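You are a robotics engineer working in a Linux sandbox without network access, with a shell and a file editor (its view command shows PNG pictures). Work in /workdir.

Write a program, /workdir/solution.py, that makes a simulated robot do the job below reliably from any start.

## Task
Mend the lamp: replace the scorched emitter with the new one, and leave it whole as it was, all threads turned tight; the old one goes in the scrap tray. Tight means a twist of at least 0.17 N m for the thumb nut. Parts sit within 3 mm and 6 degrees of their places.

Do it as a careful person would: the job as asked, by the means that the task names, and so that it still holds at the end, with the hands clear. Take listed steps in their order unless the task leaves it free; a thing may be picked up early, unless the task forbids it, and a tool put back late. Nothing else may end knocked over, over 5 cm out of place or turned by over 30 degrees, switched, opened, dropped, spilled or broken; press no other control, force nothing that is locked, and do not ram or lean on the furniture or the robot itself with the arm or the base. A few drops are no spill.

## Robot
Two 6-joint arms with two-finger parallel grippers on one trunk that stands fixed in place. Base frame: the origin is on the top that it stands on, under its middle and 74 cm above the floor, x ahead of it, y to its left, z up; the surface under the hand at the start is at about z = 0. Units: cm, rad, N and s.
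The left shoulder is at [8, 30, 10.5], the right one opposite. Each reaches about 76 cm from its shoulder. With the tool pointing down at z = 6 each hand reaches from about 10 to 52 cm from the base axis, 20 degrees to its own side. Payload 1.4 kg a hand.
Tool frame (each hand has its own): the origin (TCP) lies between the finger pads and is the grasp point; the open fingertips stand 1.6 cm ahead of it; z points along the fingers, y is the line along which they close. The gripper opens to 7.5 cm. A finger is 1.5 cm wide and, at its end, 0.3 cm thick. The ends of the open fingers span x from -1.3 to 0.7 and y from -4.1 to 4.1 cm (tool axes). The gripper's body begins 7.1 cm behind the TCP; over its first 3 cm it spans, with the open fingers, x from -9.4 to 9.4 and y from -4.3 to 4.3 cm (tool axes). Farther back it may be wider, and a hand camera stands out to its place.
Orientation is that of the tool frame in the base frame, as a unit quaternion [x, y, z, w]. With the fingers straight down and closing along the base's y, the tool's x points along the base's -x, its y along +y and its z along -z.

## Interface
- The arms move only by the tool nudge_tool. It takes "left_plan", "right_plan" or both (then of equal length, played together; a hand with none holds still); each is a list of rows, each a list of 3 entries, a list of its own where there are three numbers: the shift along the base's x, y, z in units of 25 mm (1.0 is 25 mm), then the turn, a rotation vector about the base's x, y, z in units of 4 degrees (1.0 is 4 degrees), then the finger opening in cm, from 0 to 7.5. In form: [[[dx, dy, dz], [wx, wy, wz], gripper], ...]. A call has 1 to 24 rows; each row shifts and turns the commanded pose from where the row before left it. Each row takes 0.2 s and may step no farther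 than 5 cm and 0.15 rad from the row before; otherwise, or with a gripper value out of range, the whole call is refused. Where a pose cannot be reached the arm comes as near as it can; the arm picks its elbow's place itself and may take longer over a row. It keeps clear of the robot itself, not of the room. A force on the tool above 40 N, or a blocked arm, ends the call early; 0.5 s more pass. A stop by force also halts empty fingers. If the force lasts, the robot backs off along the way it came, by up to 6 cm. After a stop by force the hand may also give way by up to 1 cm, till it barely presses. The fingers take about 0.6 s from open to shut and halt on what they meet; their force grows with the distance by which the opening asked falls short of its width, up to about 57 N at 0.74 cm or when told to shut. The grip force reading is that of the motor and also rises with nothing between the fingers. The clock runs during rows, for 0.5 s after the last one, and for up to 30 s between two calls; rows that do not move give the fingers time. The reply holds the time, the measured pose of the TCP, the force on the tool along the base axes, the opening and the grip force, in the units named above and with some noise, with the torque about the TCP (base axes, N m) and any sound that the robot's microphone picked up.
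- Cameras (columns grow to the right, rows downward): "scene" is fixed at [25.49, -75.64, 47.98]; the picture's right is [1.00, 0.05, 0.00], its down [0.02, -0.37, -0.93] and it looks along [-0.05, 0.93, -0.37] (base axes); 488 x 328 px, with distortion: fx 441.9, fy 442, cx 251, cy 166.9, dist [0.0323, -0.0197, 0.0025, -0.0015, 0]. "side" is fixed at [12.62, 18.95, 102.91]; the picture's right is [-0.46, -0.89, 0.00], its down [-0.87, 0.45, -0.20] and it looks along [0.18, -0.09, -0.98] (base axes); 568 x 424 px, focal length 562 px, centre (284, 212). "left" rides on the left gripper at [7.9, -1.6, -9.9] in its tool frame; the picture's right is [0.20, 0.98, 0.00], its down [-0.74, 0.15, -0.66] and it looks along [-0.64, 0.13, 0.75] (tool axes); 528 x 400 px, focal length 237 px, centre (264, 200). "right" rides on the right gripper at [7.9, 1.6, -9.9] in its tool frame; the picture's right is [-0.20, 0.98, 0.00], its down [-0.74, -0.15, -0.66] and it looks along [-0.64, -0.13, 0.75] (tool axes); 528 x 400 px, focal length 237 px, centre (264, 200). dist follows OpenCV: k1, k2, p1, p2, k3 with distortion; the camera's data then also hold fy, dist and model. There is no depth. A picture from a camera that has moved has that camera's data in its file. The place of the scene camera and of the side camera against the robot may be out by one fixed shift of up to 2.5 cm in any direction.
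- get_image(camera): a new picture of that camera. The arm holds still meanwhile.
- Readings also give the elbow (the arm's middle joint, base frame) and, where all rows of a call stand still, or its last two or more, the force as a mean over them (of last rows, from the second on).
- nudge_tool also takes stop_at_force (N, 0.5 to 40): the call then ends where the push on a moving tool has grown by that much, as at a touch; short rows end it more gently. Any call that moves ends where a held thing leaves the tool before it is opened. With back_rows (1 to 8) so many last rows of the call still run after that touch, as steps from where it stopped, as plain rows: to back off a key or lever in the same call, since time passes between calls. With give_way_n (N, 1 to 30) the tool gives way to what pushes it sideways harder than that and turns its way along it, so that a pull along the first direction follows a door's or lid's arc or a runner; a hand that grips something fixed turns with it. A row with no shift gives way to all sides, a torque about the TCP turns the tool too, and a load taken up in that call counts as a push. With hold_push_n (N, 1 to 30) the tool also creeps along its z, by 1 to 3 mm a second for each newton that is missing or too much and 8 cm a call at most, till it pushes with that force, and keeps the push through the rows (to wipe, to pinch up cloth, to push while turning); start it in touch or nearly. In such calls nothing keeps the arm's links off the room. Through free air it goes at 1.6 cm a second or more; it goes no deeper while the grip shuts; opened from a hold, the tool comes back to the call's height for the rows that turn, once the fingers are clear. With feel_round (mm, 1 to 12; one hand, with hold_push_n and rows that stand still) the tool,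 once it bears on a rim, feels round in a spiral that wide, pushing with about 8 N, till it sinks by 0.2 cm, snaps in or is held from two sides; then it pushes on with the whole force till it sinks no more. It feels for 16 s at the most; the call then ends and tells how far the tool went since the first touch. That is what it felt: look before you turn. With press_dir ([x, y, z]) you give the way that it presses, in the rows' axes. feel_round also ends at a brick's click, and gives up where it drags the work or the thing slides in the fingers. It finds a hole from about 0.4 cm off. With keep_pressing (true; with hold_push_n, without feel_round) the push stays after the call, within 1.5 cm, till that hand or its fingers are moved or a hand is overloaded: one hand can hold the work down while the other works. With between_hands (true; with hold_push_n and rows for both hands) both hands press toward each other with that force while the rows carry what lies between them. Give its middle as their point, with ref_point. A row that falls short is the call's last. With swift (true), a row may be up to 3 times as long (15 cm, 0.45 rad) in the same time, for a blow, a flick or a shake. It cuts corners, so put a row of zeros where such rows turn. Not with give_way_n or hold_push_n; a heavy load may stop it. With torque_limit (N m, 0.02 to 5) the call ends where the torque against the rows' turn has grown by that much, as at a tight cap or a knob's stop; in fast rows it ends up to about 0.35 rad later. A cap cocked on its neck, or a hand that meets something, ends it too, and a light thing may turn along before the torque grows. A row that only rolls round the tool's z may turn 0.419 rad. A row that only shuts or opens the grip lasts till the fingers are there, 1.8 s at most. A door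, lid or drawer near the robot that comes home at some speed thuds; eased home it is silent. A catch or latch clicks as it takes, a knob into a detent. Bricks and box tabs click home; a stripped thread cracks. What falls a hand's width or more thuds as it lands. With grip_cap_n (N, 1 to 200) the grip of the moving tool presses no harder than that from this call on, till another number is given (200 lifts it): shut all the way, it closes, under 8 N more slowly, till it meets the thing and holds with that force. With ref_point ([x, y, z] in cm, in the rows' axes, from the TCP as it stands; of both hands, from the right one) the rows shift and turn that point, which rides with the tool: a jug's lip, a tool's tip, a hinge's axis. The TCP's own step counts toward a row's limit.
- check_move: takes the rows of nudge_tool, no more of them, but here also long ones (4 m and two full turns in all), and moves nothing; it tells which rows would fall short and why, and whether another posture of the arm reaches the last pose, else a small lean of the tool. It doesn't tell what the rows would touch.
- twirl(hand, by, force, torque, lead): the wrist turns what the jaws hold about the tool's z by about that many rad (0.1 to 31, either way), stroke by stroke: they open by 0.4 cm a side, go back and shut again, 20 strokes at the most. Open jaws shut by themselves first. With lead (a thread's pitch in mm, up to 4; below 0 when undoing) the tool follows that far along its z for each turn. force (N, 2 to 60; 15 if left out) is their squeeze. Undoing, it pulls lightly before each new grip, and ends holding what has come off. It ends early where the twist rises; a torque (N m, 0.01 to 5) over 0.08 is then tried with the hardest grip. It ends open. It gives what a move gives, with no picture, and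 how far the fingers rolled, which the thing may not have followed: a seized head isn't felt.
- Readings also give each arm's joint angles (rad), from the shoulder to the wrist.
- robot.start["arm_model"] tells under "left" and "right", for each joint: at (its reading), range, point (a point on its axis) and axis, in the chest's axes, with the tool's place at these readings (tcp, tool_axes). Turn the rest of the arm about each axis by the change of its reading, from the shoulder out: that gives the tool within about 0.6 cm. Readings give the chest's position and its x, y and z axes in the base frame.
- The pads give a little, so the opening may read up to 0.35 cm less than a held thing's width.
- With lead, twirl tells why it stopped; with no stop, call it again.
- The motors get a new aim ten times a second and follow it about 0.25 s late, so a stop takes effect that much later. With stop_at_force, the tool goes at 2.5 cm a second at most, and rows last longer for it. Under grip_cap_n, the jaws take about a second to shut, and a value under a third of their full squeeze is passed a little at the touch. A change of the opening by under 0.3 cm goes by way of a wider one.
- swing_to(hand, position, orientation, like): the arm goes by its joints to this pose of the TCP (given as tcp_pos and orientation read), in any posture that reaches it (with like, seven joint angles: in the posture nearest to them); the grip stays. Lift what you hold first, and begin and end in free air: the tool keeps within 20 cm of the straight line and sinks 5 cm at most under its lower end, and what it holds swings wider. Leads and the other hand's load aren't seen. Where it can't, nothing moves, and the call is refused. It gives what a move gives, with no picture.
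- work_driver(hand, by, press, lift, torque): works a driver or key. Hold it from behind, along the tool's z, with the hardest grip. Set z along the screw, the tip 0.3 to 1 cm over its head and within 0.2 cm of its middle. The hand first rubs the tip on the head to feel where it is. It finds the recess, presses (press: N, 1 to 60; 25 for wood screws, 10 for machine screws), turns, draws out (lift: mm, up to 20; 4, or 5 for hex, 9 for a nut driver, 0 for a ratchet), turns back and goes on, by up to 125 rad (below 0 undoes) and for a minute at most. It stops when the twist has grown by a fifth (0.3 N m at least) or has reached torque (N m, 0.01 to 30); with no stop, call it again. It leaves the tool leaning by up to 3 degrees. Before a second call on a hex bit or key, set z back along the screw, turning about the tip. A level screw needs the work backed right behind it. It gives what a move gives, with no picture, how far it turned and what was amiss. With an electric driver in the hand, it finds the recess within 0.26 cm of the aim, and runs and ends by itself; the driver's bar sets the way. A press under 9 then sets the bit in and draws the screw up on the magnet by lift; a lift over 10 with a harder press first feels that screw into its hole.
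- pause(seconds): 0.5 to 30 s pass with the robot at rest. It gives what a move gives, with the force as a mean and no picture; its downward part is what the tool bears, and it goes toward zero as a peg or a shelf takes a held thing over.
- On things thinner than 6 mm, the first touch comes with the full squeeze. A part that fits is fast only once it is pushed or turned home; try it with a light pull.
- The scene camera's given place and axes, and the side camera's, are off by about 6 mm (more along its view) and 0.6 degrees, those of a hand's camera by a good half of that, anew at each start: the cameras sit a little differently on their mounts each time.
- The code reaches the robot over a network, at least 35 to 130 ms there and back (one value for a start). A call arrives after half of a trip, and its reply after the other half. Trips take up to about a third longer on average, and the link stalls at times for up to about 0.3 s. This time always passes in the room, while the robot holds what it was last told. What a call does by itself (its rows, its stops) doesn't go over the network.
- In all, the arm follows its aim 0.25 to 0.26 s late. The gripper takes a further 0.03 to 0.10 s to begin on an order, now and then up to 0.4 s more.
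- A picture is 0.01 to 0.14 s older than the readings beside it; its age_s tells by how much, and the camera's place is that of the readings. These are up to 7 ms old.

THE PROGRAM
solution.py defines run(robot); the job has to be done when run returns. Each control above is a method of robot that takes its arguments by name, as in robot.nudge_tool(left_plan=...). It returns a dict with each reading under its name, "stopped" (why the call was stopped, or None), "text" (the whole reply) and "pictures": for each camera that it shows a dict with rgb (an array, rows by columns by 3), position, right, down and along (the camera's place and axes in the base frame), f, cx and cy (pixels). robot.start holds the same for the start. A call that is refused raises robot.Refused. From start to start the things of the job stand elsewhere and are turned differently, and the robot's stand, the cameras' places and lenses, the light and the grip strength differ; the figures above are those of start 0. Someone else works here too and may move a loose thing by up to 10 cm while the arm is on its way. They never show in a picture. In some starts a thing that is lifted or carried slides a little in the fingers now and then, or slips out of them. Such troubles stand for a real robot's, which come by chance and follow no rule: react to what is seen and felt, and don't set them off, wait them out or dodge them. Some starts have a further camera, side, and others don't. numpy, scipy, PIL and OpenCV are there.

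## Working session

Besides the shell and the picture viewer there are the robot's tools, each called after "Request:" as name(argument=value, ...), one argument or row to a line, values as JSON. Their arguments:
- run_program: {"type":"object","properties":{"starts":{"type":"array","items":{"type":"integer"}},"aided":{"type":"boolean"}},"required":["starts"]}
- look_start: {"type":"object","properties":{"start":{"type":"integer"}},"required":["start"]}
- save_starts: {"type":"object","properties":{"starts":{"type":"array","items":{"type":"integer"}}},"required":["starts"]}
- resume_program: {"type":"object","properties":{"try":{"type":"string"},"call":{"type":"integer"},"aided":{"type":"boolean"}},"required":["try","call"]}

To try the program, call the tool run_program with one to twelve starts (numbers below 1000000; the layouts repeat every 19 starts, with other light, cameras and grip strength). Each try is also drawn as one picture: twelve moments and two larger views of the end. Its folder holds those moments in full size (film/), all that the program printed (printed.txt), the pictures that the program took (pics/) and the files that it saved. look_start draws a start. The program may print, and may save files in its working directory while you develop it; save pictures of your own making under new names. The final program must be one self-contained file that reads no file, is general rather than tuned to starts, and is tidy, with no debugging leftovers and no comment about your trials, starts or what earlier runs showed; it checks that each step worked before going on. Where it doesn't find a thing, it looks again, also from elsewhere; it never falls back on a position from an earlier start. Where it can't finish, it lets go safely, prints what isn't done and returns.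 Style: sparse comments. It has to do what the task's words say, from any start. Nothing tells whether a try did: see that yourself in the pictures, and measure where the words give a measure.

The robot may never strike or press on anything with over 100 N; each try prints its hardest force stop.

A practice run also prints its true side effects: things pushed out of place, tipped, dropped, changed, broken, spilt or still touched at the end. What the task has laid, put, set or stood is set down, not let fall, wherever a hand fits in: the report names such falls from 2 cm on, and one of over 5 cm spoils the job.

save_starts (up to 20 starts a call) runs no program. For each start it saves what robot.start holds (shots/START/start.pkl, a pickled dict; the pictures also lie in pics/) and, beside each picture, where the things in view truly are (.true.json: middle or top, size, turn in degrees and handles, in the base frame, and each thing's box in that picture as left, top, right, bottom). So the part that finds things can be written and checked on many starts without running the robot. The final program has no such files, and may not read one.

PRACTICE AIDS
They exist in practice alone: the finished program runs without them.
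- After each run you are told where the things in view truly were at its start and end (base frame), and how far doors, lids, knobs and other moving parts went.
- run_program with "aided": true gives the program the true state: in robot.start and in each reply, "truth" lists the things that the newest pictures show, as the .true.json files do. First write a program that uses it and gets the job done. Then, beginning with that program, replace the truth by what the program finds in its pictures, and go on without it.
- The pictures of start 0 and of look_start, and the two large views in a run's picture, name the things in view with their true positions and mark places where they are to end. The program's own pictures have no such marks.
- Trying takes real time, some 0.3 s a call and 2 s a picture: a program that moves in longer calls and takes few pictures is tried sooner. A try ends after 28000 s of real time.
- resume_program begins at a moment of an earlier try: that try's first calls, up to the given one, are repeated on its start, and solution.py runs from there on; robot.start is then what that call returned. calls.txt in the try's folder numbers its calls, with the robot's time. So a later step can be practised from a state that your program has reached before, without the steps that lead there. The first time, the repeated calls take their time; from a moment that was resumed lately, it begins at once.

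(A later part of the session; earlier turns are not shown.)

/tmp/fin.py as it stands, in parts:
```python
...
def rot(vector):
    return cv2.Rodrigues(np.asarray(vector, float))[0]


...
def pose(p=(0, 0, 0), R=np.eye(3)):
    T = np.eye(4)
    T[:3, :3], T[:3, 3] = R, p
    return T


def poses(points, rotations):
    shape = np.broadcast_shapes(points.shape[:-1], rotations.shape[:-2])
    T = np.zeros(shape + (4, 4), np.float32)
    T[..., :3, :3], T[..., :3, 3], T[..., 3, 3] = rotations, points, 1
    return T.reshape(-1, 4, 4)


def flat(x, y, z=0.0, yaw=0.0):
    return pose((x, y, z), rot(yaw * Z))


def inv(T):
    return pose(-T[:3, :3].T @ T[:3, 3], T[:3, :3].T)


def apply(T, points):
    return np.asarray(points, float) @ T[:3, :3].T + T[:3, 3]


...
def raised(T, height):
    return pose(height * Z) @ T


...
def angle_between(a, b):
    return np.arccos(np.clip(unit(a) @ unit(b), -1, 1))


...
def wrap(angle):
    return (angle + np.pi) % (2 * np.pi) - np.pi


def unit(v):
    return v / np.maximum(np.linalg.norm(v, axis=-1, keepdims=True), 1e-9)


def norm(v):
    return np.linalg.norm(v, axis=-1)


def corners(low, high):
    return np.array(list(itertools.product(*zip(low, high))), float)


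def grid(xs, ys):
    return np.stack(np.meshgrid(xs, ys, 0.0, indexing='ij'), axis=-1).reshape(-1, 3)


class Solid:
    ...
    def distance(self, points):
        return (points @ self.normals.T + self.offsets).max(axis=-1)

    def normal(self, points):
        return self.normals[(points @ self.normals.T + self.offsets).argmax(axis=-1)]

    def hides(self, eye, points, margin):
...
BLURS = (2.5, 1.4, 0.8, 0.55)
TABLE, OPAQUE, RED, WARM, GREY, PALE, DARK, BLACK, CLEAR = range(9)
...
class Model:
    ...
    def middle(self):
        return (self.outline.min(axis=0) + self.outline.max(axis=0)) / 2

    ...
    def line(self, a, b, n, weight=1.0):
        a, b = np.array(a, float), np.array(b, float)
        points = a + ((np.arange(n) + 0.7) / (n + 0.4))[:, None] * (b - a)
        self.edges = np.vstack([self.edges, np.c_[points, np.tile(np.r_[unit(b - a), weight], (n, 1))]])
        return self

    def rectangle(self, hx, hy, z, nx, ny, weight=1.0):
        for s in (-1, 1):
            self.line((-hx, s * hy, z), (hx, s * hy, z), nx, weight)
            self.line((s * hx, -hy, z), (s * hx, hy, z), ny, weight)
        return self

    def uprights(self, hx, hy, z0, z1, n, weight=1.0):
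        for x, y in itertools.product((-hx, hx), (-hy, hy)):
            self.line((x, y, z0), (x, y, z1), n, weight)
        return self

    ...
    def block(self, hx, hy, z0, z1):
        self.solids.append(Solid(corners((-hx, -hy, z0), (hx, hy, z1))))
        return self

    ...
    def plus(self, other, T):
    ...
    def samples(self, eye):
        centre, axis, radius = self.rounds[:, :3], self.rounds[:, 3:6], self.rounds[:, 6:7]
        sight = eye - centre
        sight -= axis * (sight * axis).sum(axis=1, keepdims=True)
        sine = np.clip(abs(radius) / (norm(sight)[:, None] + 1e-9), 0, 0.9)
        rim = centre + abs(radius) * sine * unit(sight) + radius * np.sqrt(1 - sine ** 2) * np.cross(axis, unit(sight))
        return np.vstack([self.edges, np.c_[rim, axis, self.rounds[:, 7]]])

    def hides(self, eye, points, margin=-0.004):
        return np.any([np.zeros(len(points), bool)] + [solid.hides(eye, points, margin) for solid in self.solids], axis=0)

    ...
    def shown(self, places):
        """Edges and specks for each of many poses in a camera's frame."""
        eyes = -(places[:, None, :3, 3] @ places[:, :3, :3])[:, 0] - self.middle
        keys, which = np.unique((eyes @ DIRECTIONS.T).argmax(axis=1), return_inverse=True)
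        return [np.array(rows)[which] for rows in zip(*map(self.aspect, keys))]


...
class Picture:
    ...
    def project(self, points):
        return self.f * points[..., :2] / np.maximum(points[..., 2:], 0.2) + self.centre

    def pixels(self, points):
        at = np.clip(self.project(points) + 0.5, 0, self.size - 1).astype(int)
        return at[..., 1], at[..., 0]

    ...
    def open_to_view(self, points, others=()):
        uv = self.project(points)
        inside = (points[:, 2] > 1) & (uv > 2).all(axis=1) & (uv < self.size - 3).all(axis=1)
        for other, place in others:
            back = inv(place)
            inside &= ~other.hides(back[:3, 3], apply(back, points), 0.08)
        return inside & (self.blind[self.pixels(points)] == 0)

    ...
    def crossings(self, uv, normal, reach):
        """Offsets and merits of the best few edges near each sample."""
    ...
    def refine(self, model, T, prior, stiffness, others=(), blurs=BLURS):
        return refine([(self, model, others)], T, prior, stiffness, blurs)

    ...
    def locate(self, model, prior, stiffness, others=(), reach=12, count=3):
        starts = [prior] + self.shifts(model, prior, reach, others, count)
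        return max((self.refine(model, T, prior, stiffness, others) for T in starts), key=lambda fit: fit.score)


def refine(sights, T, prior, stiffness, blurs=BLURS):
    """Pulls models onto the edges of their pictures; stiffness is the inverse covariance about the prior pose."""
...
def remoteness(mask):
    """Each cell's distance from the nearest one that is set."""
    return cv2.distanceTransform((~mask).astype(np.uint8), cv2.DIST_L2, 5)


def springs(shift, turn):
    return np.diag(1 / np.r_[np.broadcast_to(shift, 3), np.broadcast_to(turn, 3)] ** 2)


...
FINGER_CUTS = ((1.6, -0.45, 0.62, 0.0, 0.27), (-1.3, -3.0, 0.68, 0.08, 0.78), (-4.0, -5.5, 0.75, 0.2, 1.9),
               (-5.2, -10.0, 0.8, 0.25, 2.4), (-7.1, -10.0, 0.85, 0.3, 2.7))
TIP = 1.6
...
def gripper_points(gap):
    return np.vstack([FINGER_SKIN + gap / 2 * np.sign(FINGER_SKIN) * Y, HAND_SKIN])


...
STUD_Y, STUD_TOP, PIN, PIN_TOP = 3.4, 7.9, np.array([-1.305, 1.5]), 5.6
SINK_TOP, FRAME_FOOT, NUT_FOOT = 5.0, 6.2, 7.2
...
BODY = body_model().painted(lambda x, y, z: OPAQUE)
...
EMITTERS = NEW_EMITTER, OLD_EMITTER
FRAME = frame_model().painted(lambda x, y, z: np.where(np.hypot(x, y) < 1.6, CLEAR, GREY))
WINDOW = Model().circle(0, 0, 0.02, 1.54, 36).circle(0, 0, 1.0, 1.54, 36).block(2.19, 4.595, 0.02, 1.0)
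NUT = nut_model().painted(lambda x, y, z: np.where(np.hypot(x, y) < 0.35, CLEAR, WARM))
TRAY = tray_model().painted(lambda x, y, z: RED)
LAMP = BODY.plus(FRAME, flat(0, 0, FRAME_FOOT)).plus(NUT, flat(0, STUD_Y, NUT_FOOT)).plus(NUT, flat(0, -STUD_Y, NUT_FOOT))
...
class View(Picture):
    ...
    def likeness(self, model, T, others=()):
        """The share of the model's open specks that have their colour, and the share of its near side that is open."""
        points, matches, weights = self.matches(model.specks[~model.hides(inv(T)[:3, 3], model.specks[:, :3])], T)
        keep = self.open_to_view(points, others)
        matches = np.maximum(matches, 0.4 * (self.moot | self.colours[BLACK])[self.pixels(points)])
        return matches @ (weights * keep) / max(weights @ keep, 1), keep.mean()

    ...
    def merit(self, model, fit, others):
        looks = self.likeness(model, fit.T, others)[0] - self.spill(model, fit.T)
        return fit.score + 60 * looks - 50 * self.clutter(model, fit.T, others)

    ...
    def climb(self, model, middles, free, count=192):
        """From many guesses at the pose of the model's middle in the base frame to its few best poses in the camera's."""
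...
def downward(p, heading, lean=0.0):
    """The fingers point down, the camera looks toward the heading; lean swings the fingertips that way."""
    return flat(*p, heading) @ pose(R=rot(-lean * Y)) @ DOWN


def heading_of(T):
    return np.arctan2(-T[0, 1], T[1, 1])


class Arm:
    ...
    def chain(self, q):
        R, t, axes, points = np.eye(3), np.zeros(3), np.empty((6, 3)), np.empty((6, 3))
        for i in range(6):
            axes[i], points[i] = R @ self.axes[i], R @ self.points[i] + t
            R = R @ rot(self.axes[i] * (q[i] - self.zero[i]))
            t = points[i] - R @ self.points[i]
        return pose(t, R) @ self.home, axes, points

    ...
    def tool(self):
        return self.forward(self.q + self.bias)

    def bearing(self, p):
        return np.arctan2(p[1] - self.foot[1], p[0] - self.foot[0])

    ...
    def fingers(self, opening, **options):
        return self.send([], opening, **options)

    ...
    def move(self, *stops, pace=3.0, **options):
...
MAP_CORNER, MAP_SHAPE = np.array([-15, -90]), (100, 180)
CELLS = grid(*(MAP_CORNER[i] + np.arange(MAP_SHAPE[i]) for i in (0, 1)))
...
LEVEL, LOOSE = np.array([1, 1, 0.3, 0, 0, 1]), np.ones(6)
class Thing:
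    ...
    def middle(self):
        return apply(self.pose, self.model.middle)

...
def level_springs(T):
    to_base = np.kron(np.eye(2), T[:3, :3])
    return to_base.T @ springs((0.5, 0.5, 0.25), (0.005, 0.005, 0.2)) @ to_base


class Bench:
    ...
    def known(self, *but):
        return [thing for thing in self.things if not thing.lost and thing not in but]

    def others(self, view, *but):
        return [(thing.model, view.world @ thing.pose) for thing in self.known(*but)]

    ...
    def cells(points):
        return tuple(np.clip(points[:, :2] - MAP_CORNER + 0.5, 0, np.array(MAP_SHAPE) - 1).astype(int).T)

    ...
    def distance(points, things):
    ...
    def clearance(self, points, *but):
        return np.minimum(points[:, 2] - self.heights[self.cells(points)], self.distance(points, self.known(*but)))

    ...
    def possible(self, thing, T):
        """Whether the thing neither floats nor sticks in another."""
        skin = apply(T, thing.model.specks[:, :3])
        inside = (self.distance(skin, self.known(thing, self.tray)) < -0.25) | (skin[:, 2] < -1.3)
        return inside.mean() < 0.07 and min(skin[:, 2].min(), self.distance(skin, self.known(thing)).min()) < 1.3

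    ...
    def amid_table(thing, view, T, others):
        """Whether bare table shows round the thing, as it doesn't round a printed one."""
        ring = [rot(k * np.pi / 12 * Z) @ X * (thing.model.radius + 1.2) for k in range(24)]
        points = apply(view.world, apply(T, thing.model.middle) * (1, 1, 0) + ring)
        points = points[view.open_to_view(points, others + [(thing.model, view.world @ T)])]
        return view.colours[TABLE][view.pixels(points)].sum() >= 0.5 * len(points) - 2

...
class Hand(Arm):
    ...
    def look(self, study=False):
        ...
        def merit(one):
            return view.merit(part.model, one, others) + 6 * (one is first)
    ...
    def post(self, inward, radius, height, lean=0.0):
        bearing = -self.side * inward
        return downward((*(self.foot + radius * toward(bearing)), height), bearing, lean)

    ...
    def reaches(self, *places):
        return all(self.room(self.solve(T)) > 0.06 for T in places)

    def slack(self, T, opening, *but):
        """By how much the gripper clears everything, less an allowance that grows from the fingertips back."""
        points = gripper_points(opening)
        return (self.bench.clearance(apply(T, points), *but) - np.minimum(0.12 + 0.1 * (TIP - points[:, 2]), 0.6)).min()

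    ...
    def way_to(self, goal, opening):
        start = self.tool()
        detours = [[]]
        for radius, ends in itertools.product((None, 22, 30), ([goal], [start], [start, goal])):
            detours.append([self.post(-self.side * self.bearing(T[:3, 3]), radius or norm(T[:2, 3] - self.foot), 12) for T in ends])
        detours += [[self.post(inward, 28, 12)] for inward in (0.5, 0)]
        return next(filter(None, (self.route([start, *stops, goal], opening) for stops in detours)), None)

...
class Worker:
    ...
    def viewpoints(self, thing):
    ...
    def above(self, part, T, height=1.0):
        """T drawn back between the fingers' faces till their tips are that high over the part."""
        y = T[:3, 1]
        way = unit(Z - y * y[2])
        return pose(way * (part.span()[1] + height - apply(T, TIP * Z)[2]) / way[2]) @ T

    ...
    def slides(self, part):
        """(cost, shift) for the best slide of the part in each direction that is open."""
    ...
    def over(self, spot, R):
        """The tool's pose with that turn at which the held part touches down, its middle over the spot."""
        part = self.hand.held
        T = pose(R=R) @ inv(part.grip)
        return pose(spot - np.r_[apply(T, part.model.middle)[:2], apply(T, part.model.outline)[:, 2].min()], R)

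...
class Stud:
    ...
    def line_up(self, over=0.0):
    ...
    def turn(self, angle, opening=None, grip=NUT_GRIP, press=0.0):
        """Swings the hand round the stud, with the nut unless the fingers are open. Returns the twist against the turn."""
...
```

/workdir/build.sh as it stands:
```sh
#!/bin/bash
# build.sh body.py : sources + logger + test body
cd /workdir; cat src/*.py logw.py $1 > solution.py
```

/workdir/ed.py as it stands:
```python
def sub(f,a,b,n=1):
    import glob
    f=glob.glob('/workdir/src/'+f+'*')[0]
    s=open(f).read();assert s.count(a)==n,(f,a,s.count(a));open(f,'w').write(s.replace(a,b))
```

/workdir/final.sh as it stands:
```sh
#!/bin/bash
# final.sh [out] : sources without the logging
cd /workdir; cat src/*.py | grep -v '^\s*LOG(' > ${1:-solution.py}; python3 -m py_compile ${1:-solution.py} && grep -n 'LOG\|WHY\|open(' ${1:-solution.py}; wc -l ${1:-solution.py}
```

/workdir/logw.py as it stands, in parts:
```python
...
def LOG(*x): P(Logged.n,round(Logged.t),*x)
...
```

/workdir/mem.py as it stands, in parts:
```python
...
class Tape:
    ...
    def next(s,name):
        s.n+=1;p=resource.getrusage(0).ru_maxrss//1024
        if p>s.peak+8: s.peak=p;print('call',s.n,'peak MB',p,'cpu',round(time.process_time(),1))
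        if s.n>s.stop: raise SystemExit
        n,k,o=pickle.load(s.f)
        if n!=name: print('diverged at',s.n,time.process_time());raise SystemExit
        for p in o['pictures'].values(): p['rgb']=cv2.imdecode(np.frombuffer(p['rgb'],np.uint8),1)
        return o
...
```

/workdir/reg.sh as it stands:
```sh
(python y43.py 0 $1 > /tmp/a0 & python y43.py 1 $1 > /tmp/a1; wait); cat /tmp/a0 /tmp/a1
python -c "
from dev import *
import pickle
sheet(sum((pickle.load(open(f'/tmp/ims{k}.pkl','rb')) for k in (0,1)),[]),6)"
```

```bash
cd /workdir && cat ed.py && cat > e6.py <<'EOF'
from ed import sub
sub('b_vision',"""        self.edges = np.vstack([self.edges, np.c_[x + radius * c, y + radius * s, z * one, -s, c, 0 * one, weight * one]])
""","""        rows = np.c_[x + radius * c, y + radius * s, z * one, -s, c, 0 * one, weight * one]
        self.edges = np.vstack([self.edges, rows])
""")
sub('b_vision',"""        return np.any([np.zeros(len(points), bool)] + [solid.hides(eye, points, margin) for solid in self.solids], axis=0)
""","""        hidden = np.zeros(len(points), bool)
        for solid in self.solids:
            hidden |= solid.hides(eye, points, margin)
        return hidden
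""")
sub('b_vision',"""            shown = [rows[~self.hides(eye, rows[:, :3])].astype(np.float32) for rows in (self.samples(eye), self.specks)]
            weight = np.cumsum(shown[0][:, 6])
            self.aspects[key] = (shown[0][np.searchsorted(weight, np.linspace(0, weight[-1], 80, endpoint=False))],
                                 shown[1][np.linspace(0, len(shown[1]) - 1, 48).astype(int)])
""","""            edges, specks = (rows[~self.hides(eye, rows[:, :3])].astype(np.float32)
                             for rows in (self.samples(eye), self.specks))
            weight = np.cumsum(edges[:, 6])
            self.aspects[key] = (edges[np.searchsorted(weight, np.linspace(0, weight[-1], 80, endpoint=False))],
                                 specks[np.linspace(0, len(specks) - 1, 48).astype(int)])
""")
sub('b_vision',"""        grid = np.stack(np.meshgrid(*[np.arange(-reach, reach + 1)] * 2), axis=-1)
        score = merit[np.arange(len(rows)), (grid @ normal.T).round().astype(int) + span].sum(axis=-1).astype(np.float32)
""","""        offsets = np.stack(np.meshgrid(*[np.arange(-reach, reach + 1)] * 2), axis=-1)
        across = (offsets @ normal.T).round().astype(int) + span
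        score = merit[np.arange(len(rows)), across].sum(axis=-1).astype(np.float32)
""")
sub('b_vision',"self.project(middle) + grid[tuple(p)]","self.project(middle) + offsets[tuple(p)]")
sub('b_vision',"""                found.append((picture, rows[keep], start, normal, *picture.crossings(start, normal, np.ceil(2 + 2 * blur))))
""","""                where, merit = picture.crossings(start, normal, np.ceil(2 + 2 * blur))
                found.append((picture, rows[keep], start, normal, where, merit))
""")
sub('b_vision',"""        return max((self.refine(model, T, prior, stiffness, others) for T in starts), key=lambda fit: fit.score)
""","""        return best_of(self.refine(model, T, prior, stiffness, others) for T in starts)
""")
sub('b_vision',"""def edge_merit(""","""def best_of(fits):
    return max(fits, key=lambda fit: fit.score)


def edge_merit(""")
sub('c_models',"""(0.665, 0.929, -1.7), (0.665, 1.603""","""(0.665, 0.929, -1.7),
                (0.665, 1.603""")
sub('c_models',"""    return max((refine(sights, tries[i], told, stiffness) for i in np.argsort(-scores)[:3]), key=lambda fit: fit.support)
""","""    fits = [refine(sights, tries[i], told, stiffness) for i in np.argsort(-scores)[:3]]
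    return max(fits, key=lambda fit: fit.support)
""")
sub('c_models',"""(2.8, s * 4.79, 0.75), 16).line(""","""(2.8, s * 4.79, 0.75), 16)
        model.line(""")
sub('c_models',"""rectangle(2.19, 4.595, 0.02, 16, 30).block(2.19, 4.595, 0.02, 1.0)""","""rectangle(2.19, 4.595, 0.02, 16, 30)""")
sub('c_models',"""model.uprights(2.19, 4.595, 0, 1.0, 3)""","""model.uprights(2.19, 4.595, 0, 1.0, 3).block(2.19, 4.595, 0.02, 1.0)""")
sub('c_models',"""        wall = np.vstack([corners((-4.81, -6.23, 0), (4.81, 6.23, 0)), corners((-4.95, -6.47, 2.86), (4.95, 6.47, 2.86))])
""","""        wall = np.vstack([corners((-x, -y, z), (x, y, z)) for x, y, z in ((4.81, 6.23, 0), (4.95, 6.47, 2.86))])
""")
sub('c_models',"""LAMP = BODY.plus(FRAME, flat(0, 0, FRAME_FOOT)).plus(NUT, flat(0, STUD_Y, NUT_FOOT)).plus(NUT, flat(0, -STUD_Y, NUT_FOOT))""",
"""LAMP = (BODY.plus(FRAME, flat(0, 0, FRAME_FOOT))
        .plus(NUT, flat(0, STUD_Y, NUT_FOOT)).plus(NUT, flat(0, -STUD_Y, NUT_FOOT)))""")
sub('c_view','''"""The specks' places, how well each has its colour, and how squarely it is seen. Upright faces may mirror the table."""''','''"""The specks' places, how well each has its colour, and how squarely it is seen."""''')
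sub('c_view',"""        mirrors = rays @ up + 2 * square * (normals @ up) < 0
        return points, np.maximum(self.colours[(specks[..., 6].astype(int),) + self.pixels(points)], 0.5 * mirrors), square + 0.1
""","""        mirrors_table = rays @ up + 2 * square * (normals @ up) < 0
        coloured = self.colours[(specks[..., 6].astype(int),) + self.pixels(points)]
        return points, np.maximum(coloured, 0.5 * mirrors_table), square + 0.1
""")
sub('c_view',"""        wall = [1.5 * rot(angle * Z) @ far + z * Z for angle in np.linspace(-0.7, 0.7, 40) for z in (0.4, 0.5, 0.6, 0.7)]
        ratio = (self.rgb[self.pixels(apply(T, wall))].mean(axis=0) + 4) / (np.median(self.rgb[self.colours[TABLE]], axis=0) + 4)
""","""        wall = [1.5 * rot(a * Z) @ far + z * Z for a in np.linspace(-0.7, 0.7, 40) for z in (0.4, 0.5, 0.6, 0.7)]
        bore = self.rgb[self.pixels(apply(T, wall))].mean(axis=0)
        ratio = (bore + 4) / (np.median(self.rgb[self.colours[TABLE]], axis=0) + 4)
""")
sub('c_view','''"""From many guesses at the pose of the model's middle in the base frame to its few best poses in the camera's."""''','''"""From many poses of the model's middle in the base frame to its few best poses in the camera's."""''')
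sub('e_bench',"""        turns = [np.pi * X] if self.model is NUT else [np.pi / 2 * Z, np.pi * X, np.pi * unit(X + Y)] if self.model in EMITTERS else []
""","""        turns = [np.pi * X] if self.model is NUT else []
        if self.model in EMITTERS:
            turns = [np.pi / 2 * Z, np.pi * X, np.pi * unit(X + Y)]
""")
sub('e_bench',"""        self.lamp, self.tray, self.frame = Thing('lamp', BODY), Thing('scrap tray', TRAY), Thing('window frame', FRAME, (Z, X, Y))
""","""        self.lamp, self.tray = Thing('lamp', BODY), Thing('scrap tray', TRAY)
        self.frame = Thing('window frame', FRAME, (Z, X, Y))
""")
sub('e_bench',"""        return np.minimum(self.distance(points, self.known(thing)), remoteness(self.fences > 0)[self.cells(points)]) < reach
""","""        to_fence = remoteness(self.fences > 0)[self.cells(points)]
        return np.minimum(self.distance(points, self.known(thing)), to_fence) < reach
""")
sub('e_bench',"""        return raised(T, -drop) if angle_between(up, Z) < (0.02 + 0.2 / model.radius if propped else 0.35) and -1.5 < drop < 0.9 else None
""","""        level = angle_between(up, Z) < (0.02 + 0.2 / model.radius if propped else 0.35)
        return raised(T, -drop) if level and -1.5 < drop < 0.9 else None
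""")
sub('e_bench',"""        windowless = thing.model is FRAME and view.refine(WINDOW, fit.T, fit.T, springs(0.02, 0.003), others, BLURS[2:]).support < 0.35
""","""        windowless = (thing.model is FRAME
                      and view.refine(WINDOW, fit.T, fit.T, springs(0.02, 0.003), others, BLURS[2:]).support < 0.35)
""")
sub('e_bench',"""                doubted = fit.support < 0.55 and any(norm(apply(T, thing.model.middle) - place) < 1.5 for place in thing.mirages)
                if fit.score > 0 and not doubted and self.possible(thing, T) and self.amid_table(thing, view, T, others):
""","""                middle = apply(T, thing.model.middle)
                if fit.support < 0.55 and any(norm(middle - place) < 1.5 for place in thing.mirages):
                    continue
                if fit.score > 0 and self.possible(thing, T) and self.amid_table(thing, view, T, others):
""")
sub('e_bench',"""        priors = [level_springs(thing.pose), springs(0.3, 0.12 / model.radius)][:2 if loose and not thing.settled else 1]
        fit = max((view.locate(model, view.world @ thing.pose, prior, others, 20) for prior in priors), key=lambda one: one.score)
""","""        priors = [level_springs(thing.pose)]
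        if loose and not thing.settled:
            priors.append(springs(0.3, 0.12 / model.radius))
        fit = best_of(view.locate(model, view.world @ thing.pose, prior, others, 20) for prior in priors)
""")
sub('e_bench','''"""Wipes the colours of the other known things, and of all that is too wide to be a part, such as the leaflet."""''','''"""Wipes the colours of the other known things and of all that is too wide for a part, like the leaflet."""''')
sub('e_bench',"""        wide = view.open_to_view(points, self.others(view, thing)) & (view.colours[GREY] | view.colours[WARM])[view.pixels(points)]
        wide = wide.reshape(MAP_SHAPE).astype(np.uint8)
""","""        wide = (view.colours[GREY] | view.colours[WARM])[view.pixels(points)]
        wide = (wide & view.open_to_view(points, self.others(view, thing))).reshape(MAP_SHAPE).astype(np.uint8)
""")
sub('e_bench',"""        fits = [view.refine(model, T, T, level_springs(inv(view.world) @ T), others) for T in view.climb(model, guesses, LEVEL, 200)]
""","""        fits = [view.refine(model, T, T, level_springs(inv(view.world) @ T), others)
                for T in view.climb(model, guesses, LEVEL, 200)]
""")
sub('e_bench',"""            fits += [view.refine(model, T, T, springs(0.3, 0.1), others) for T in view.climb(model, guesses, LOOSE, 400)]
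""","""            fits += [view.refine(model, T, T, springs(0.3, 0.1), others)
                     for T in view.climb(model, guesses, LOOSE, 400)]
""")
sub('f_hand',"""            guesses = self.tool() @ poses(middle[:3, 3] + slides[:, :3], Rotation.from_rotvec(slides[:, 3:]).as_matrix() @ middle[:3, :3])
            fits = [view.refine(part.model, T, T, springs(0.3, 0.04), others) for T in view.climb(part.model, guesses, LOOSE / 2)]
""","""            turns = Rotation.from_rotvec(slides[:, 3:]).as_matrix()
            guesses = self.tool() @ poses(middle[:3, 3] + slides[:, :3], turns @ middle[:3, :3])
            fits = [view.refine(part.model, T, T, springs(0.3, 0.04), others)
                    for T in view.climb(part.model, guesses, LOOSE / 2)]
""")
sub('f_hand',"""            points = np.vstack([points, apply(inv(self.held.grip), np.vstack([self.held.model.outline, self.held.model.specks[::3, :3]]))])
        points = points[self.bench.clearance(apply(raised(stops[0], 12), points), self.held) > 1.6]
""","""            load = np.vstack([self.held.model.outline, self.held.model.specks[::3, :3]])
            points = np.vstack([points, apply(inv(self.held.grip), load)])

        def clear(T, lift):
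            return self.bench.clearance(apply(raised(T, lift), points), self.held) > 1.6
        points = points[clear(stops[0], 12)]
""")
sub('f_hand',"""        heights = []
        for T in line:
            lifts = (lift for lift in np.arange(0, 16, 0.4) if self.bench.clearance(apply(raised(T, lift), points), self.held).min() > 1.6)
            heights.append(T[2, 3] + next(lifts, 99))
""","""        heights = [T[2, 3] + next((lift for lift in np.arange(0, 16, 0.4) if clear(T, lift).all()), 99) for T in line]
""")
sub('f_hand',"""            detours.append([self.post(-self.side * self.bearing(T[:3, 3]), radius or norm(T[:2, 3] - self.foot), 12) for T in ends])
""","""            detours.append([self.post(-self.side * self.bearing(T[:3, 3]), radius or norm(T[:2, 3] - self.foot), 12)
                            for T in ends])
""")
sub('g_job',"""    fit = max((view.refine(LAMP, T, T, springs(1, 0.1)) for T in places), key=lambda one: one.score)
""","""    fit = best_of(view.refine(LAMP, T, T, springs(1, 0.1)) for T in places)
""")
sub('g_job',"""    return fit if upright and fit.support > 0.45 and fit.count > 150 and brass > 0.35 and view.likeness(LAMP, fit.T)[0] > 0.7 else None
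""","""    coloured = brass > 0.35 and view.likeness(LAMP, fit.T)[0] > 0.7
    return fit if upright and coloured and fit.support > 0.45 and fit.count > 150 else None
""")
sub('g_job',"""(-1.6, 4, 14, 0), (0, 2, 13, 0)""","""(-1.6, 4, 14, 0),
                    (0, 2, 13, 0)""")
sub('g_job',"""        places = [flat(0, 0), flat(0, 0, SINK_TOP), flat(0, 0, FRAME_FOOT), flat(0, STUD_Y, NUT_FOOT), flat(0, -STUD_Y, NUT_FOOT)]
        for thing, place in zip([bench.lamp, bench.old, bench.frame] + bench.nuts, places):
            thing.pose, thing.lost, thing.mounted = lamp @ place, False, thing in (bench.old, bench.frame)
""","""        places = (0, 0), (0, SINK_TOP), (0, FRAME_FOOT), (STUD_Y, NUT_FOOT), (-STUD_Y, NUT_FOOT)
        for thing, (y, z) in zip([bench.lamp, bench.old, bench.frame] + bench.nuts, places):
            thing.pose, thing.lost, thing.mounted = lamp @ flat(0, y, z), False, thing in (bench.old, bench.frame)
""")
sub('g_job',"""        for view in filter(None, itertools.chain([view or hand.look()], map(hand.look_from, list(self.viewpoints(thing))))):
""","""        views = itertools.chain([view or hand.look()], map(hand.look_from, list(self.viewpoints(thing))))
        for view in filter(None, views):
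""")
sub('g_job',"""                sunk = tool[2, 3] + min(tool[2, :3] @ (x, 0, TIP) for x in FINGER_CUTS[0][1:3]) - apply(T, waist)[2] + waist[2]
""","""                lowest = tool[2, 3] + min(tool[2, :3] @ (x, 0, TIP) for x in FINGER_CUTS[0][1:3])
                sunk = lowest - apply(T, waist)[2] + waist[2]
""")
sub('g_job',"""                total = cost + angle_between(z, -Z if scrap else -R[:, 2]) + 0.02 * turn ** 2 - 0.1 * habit + 0.4 * fumbled
""","""                askew = angle_between(z, -Z if scrap else -R[:, 2])
                total = cost + askew + 0.02 * turn ** 2 - 0.1 * habit + 0.4 * fumbled
""")
sub('g_job',"""apply(inv(other.pose), points)) for other in self.bench.known(part)]""","""apply(inv(other.pose), points))
                  for other in self.bench.known(part)]""")
sub('g_job',"""hover[:3, 3], 4)[1:]] + [raised(hover, h) for h in (1.5, 3)]""","""hover[:3, 3], 4)[1:]]
                way_in += [raised(hover, 1.5), raised(hover, 3)]""")
sub('g_job',"""        for cost, T, width in sorted(self.grips""","""        for _, T, width in sorted(self.grips""")
sub('g_job',"""LOG('grip', part.name, round(cost, 2),""","""LOG('grip', part.name, round(_, 2),""")
sub('g_job',"""            return np.array([bench.distance(skin + shift, [other]) for other in bench.known(part)] + [free[bench.cells(skin + shift)]])
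""","""            to_others = [bench.distance(skin + shift, [other]) for other in bench.known(part)]
            return np.array(to_others + [free[bench.cells(skin + shift)]])
""")
sub('g_job',"""            if all(hand.slack(S, 0.5, part) > 0 for S in stops + [hover]) and hand.reaches(*stops) and hand.way_to(hover, 0.5):
""","""            clear = all(hand.slack(S, 0.5, part) > 0 for S in stops + [hover])
            if clear and hand.reaches(*stops) and hand.way_to(hover, 0.5):
""")
sub('g_job',"""        opening = next((hand.gap + more for more in (1.3, 0.9) if hand.slack(raised(hand.tool(), 0.5), hand.gap + more, part) > 0), hand.gap + 0.6)
        hand.move(self.above(part, hand.tool(), 1.8), opening=opening, pace=0.8)
""","""        roomy = (more for more in (1.3, 0.9) if hand.slack(raised(hand.tool(), 0.5), hand.gap + more, part) > 0)
        hand.move(self.above(part, hand.tool(), 1.8), opening=hand.gap + next(roomy, 0.6), pace=0.8)
""")
sub('g_job','''"""(cost, the tool's turn at heading zero) with which the held part comes to rest, the more upright the cheaper."""''','''"""(cost, the tool's turn at heading zero) with which the held part comes to rest. Upright is cheapest."""''')
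sub('g_job',"""                yield (0 if any_side else 20) * (1 - up[2]) + 6 * leeway + norm(turn), rot(unit(turn) * max(norm(turn) - leeway, 0)) @ R
""","""                cost = (0 if any_side else 20) * (1 - up[2]) + 6 * leeway + norm(turn)
                yield cost, rot(unit(turn) * max(norm(turn) - leeway, 0)) @ R
""")
sub('g_job',"""    def choose_landing(self""",'''    def can_regrip(self, spot, T):
        """Whether a part that the tool's pose T does not land upright has room for a leaning grip."""
        hand, part = self.hand, self.hand.held
        top = (T @ inv(part.grip))[:3, 2]
        if top[2] >= 0.7:
            return True
        if top[2] < -0.7:
            regrip = downward(spot + 2.4 * Z, heading_of(T), 0.84)
        else:
            regrip = downward(spot + 2.4 * Z, np.arctan2(-top[1], -top[0]), 0.6 if part.model is FRAME else 0.78)
        return all(hand.slack(pose(d) @ regrip, 6, part) > 0 for d in (X, -X, Y, -Y)) and hand.reaches(regrip)

    def choose_landing(self''')
sub('g_job',"""            if (apply(self.over(np.zeros(3), R), fingers)[:, 2] + 0.1 > np.minimum(0.1 * (TIP - fingers[:, 2]), 0.6)).all():
""","""            heights = apply(self.over(np.zeros(3), R), fingers)[:, 2]
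            if (heights + 0.1 > np.minimum(0.1 * (TIP - fingers[:, 2]), 0.6)).all():
""")
sub('g_job',"""                    options.append((cost + costs[i] + 0.1 * turn ** 2 + 0.3 * abs(wrap(heading - heading_of(hand.tool()))), i, heading, R))
        for choosy, (_, i, heading, R) in itertools.product((not any_side, False), sorted(options, key=lambda option: option[0])):
            T = self.over(spots[i], rot(heading * Z) @ R)
            top = (T @ inv(part.grip))[:3, 2]
            if choosy and top[2] < 0.7:
                # A part that is not upright yet needs room for a leaning grip.
                way, lean = (heading, 0.84) if top[2] < -0.7 else (np.arctan2(-top[1], -top[0]), 0.6 if part.model is FRAME else 0.78)
                regrip = downward(spots[i] + 2.4 * Z, way, lean)
                if not all(hand.slack(pose(d) @ regrip, 6, part) > 0 for d in (X, -X, Y, -Y)) or not hand.reaches(regrip):
                    continue
            if bench.clearance(apply(raised(T, 1.0), points), part).min() > 0.85 and hand.reaches(raised(T, -1), raised(T, 4.5 if any_side else 3)):
                if hand.slack(raised(T, 0.3), hand.gap + 1.4, part) > 0:
                    return spots[i], T[:3, :3]
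""","""                    swung = abs(wrap(heading - heading_now))
                    options.append((cost + costs[i] + 0.1 * turn ** 2 + 0.3 * swung, spots[i], heading, R))
        options.sort(key=lambda option: option[0])
        for choosy, (_, spot, heading, R) in itertools.product((not any_side, False), options):
            T = self.over(spot, rot(heading * Z) @ R)
            if choosy and not self.can_regrip(spot, heading, T):
                continue
            if (bench.clearance(apply(raised(T, 1.0), points), part).min() > 0.85
                    and hand.reaches(raised(T, -1), raised(T, 4.5 if any_side else 3))
                    and hand.slack(raised(T, 0.3), hand.gap + 1.4, part) > 0):
                return spot, T[:3, :3]
""")
sub('g_job',"def can_regrip(self, spot, T)","def can_regrip(self, spot, heading, T)")
sub('g_job',"regrip = downward(spot + 2.4 * Z, heading_of(T), 0.84)","regrip = downward(spot + 2.4 * Z, heading, 0.84)")
sub('g_job',"fingers, options = gripper_points(hand.gap + 1.4), []","fingers, heading_now, options = gripper_points(hand.gap + 1.4), heading_of(hand.tool()), []")
sub('g_job',"""            costs += 0.8 * np.maximum(5 - room, 0) + 0.5 * np.maximum(22 - norm(CELLS), 0) + 0.2 * np.maximum(from_lamp - 36, 0)
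""","""            costs += 0.8 * (5 - room).clip(0) + 0.5 * (22 - norm(CELLS)).clip(0) + 0.2 * (from_lamp - 36).clip(0)
""")
sub('g_job','''"""Whether the stud's tip has caught the held nut. If so, the tip tells its distance better than the picture does."""''','''"""Whether the stud's tip has caught the held nut, and so tells its distance better than the picture."""''')
sub('g_job','''"""Brings the held part's holes onto the pins or studs, which stand that high over the seat. Returns the seat as turned."""''','''"""Brings the held part onto the pins or studs that stand so high over the seat. Returns the seat as turned."""''')
sub('g_job',"""            return turn + 10 * (not hand.reaches(tool, raised(tool, 3))) - (part.model is FRAME and np.allclose(T, seat))
""","""            as_it_was = part.model is FRAME and np.allclose(T, seat)
            return turn + 10 * (not hand.reaches(tool, raised(tool, 3))) - as_it_was
""")
sub('h_nuts','''"""Swings the hand round the stud, with the nut unless the fingers are open. Returns the twist against the turn."""''','''"""Swings the hand round the stud, with the nut unless the fingers are open. Returns the twist against it."""''')
sub('h_nuts',"""    def line_up(self, over=0.0):
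        for attempt in range(5):""","""    def line_up(self, over=0.0):
        for _ in range(5):""")
EOF
python3 e6.py; ./final.sh /tmp/fin.py; awk 'length>120' /tmp/fin.py; python3 unused.py; cat reg_036.txt | tail -40
```

```text
def sub(f,a,b,n=1):
    import glob
    f=glob.glob('/workdir/src/'+f+'*')[0]
    s=open(f).read();assert s.count(a)==n,(f,a,s.count(a));open(f,'w').write(s.replace(a,b))
2143 /tmp/fin.py
bash: line 305: ./reg.sh: Permission denied
```

```bash
cd /workdir && cat y43.py | head -50; (bash reg.sh > reg_036.txt 2>&1); tail -50 reg_036.txt | cut -c1-170
```

```text
from dev import *
import pickle,sys,time
D=pickle.load(open('searchviews.pkl','rb'));k=int(sys.argv[1]);last=None;R=None;tot=[];ims=[];good=[]
runs=sorted({d[0] for d in D})
for run,n,i,c,tilt in D:
    if runs.index(run)%2!=k or (len(sys.argv)>2 and str(i) not in sys.argv[2]): continue
    if run!=last: R=Replay(run);last=run
    b,h,v=R.at(n);t=b.things[i];t0=time.process_time()
    if hasattr(h,'take_bearings'): h.take_bearings(v)
    f=b.spot(t,v)
    e=norm(t.middle()-c);tl=tilt_of(t.pose)/DEG;de=abs(tl-tilt) if i!=2 else min(abs(tl-tilt),abs(180-tl-tilt))
    r='none' if not f else 'WRONG' if e>1.3 else 'tilt' if de>15 else 'ok';tot.append(r)
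    if r!='ok': print(run,n,t.name[-7:],c.round(1),tilt,r,*([t.middle().round(1),round(tl),round(f.support,2),round(b.judge(t,v,f,b.others(v,t)))] if f else []));ims.append(overlay(v,[(t.model,f.T if f else v.world@pose(c),b.others(v,t))],1,(260,200),label=f'{run[-3:]} {n} {r}'))
    else: good.append((i,round(b.judge(t,v,f,b.others(v,t)))))
print({r:tot.count(r) for r in set(tot)},round(time.process_time()))
print(sorted(good));pickle.dump(ims,open(f'/tmp/ims{k}.pkl','wb'))
Still running in the background as job /tmp/bash_jobs.1000/fe886dc5eef8 (pid 18069).
```

```bash
cd /workdir && grep -v '^\[(' reg_036.txt | cut -c1-150
```

```text
032_start209 161 umb nut [36.1 30.3  0.8] 180 tilt [35.7 30.4  0.7] 0 0.54 107
032_start209 251 umb nut [33.6 34.3  0.8] 180 tilt [33.5 34.2  0.7] 0 0.54 105
032_start209 257 umb nut [33.6 34.3  0.8] 180 tilt [33.5 33.8  1. ] 39 0.46 95
032_start209 594 umb nut [36.9 29.2  1.2] 90 tilt [36.9 29.1  1. ] 39 0.41 119
032_start209 603 umb nut [36.9 29.2  1.2] 90 tilt [36.7 29.4  1. ] 39 0.34 121
032_start218 332 emitter [ 24.8 -23.4   1. ] 0 WRONG [ 26.6 -26.7   3.4] 140 0.47 99
033_start304 185 emitter [26.6 16.9  0.6] 180 WRONG [28.8 18.   1.1] 86 0.64 53
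033_start306 370 w frame [29.5 -4.8  6.8] 140 WRONG [29.1 -6.6  8.8] 112 0.51 1
033_start306 423 w frame [ 41.7 -17.5   2.5] 156 WRONG [41.8 18.6  2.7] 41 0.46 60
033_start308 187 emitter [26.1 20.   0.6] 180 WRONG [32.3 25.4  3.4] 73 0.7 66
033_start308 451 w frame [28.  21.   3.1] 144 WRONG [48.1 46.4  2.8] 136 0.44 54
{'WRONG': 6, 'tilt': 5, 'ok': 114} 596
032_start210 391 emitter [ 34.5 -10.    6. ] 13 WRONG [34.6 -9.   7.2] 48 0.64 81
032_start210 432 emitter [ 34.4 -25.7   1.4] 25 none
032_start215 269 umb nut [35.8 18.9  8.3] 90 WRONG [42.2 18.2  1.2] 90 0.41 116
032_start217 272 umb nut [16.7  3.8  0.8] 0 tilt [17.   3.4  0.7] 180 0.4 128
032_start217 551 emitter [33.8 18.7  5.9] 11 none
032_start217 569 w frame [33.1 15.8  6.9] 38 WRONG [51.2  1.4  4.9] 69 0.71 5
032_start217 569 emitter [33.8 18.7  5.9] 11 WRONG [25.9 14.6  0.6] 0 0.8 153
032_start217 596 umb nut [23.8  5.2  0.9] 18 tilt [24.3  5.2  0.7] 0 0.48 120
032_start217 601 umb nut [23.8  5.2  0.9] 18 tilt [24.5  5.   0.7] 180 0.34 113
032_start220 296 umb nut [19.  13.   0.8] 180 none
032_start220 678 w frame [39.2 21.8  0.9] 169 WRONG [52.6 35.4  2.5] 19 0.47 15
032_start223 165 umb nut [31.7 10.9  1.2] 53 WRONG [44.  21.1  0.7] 180 0.6 129
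032_start223 203 umb nut [31.7 10.9  1.2] 53 WRONG [43.9 21.1  0.7] 180 0.57 129
033_start301 150 emitter [37.6 -6.5  1.2] 22 tilt [38.5 -7.2  1.3] 63 0.64 71
033_start301 524 umb nut [18.  -7.1  1.2] 90 tilt [17.6 -6.6  0.4] 126 0.44 110
033_start303 367 w frame [33.7 -2.7  2.1] 121 WRONG [54.1 31.8  3. ] 115 0.71 11
033_start305 326 w frame [ 39.7 -10.1   3.5] 44 WRONG [ 31.3 -11.3  11.1] 80 0.64 57
033_start307 263 w frame [35.7 -7.9  3. ] 37 WRONG [25.7 -6.8  5.3] 90 0.61 54
033_start307 338 w frame [ 33.4 -38.6   4.6] 90 WRONG [ 36.2 -63.2   0.5] 0 0.54 53
033_start307 389 w frame [ 33.4 -38.6   4.6] 90 none
033_start307 416 w frame [ 33.4 -38.6   4.6] 90 WRONG [ 51.7 -25.4   4.6] 90 0.35 79
033_start309 412 w frame [34.9 -2.5  2.2] 90 WRONG [35.1 -3.6  4.6] 90 0.74 116
{'tilt': 5, 'ok': 121, 'none': 4, 'WRONG': 13} 683
```

```bash
cd /workdir && ./build.sh /dev/null && df -h . | tail -1
```

```text
/dev/vda        252G   13G   69G  16% /
```

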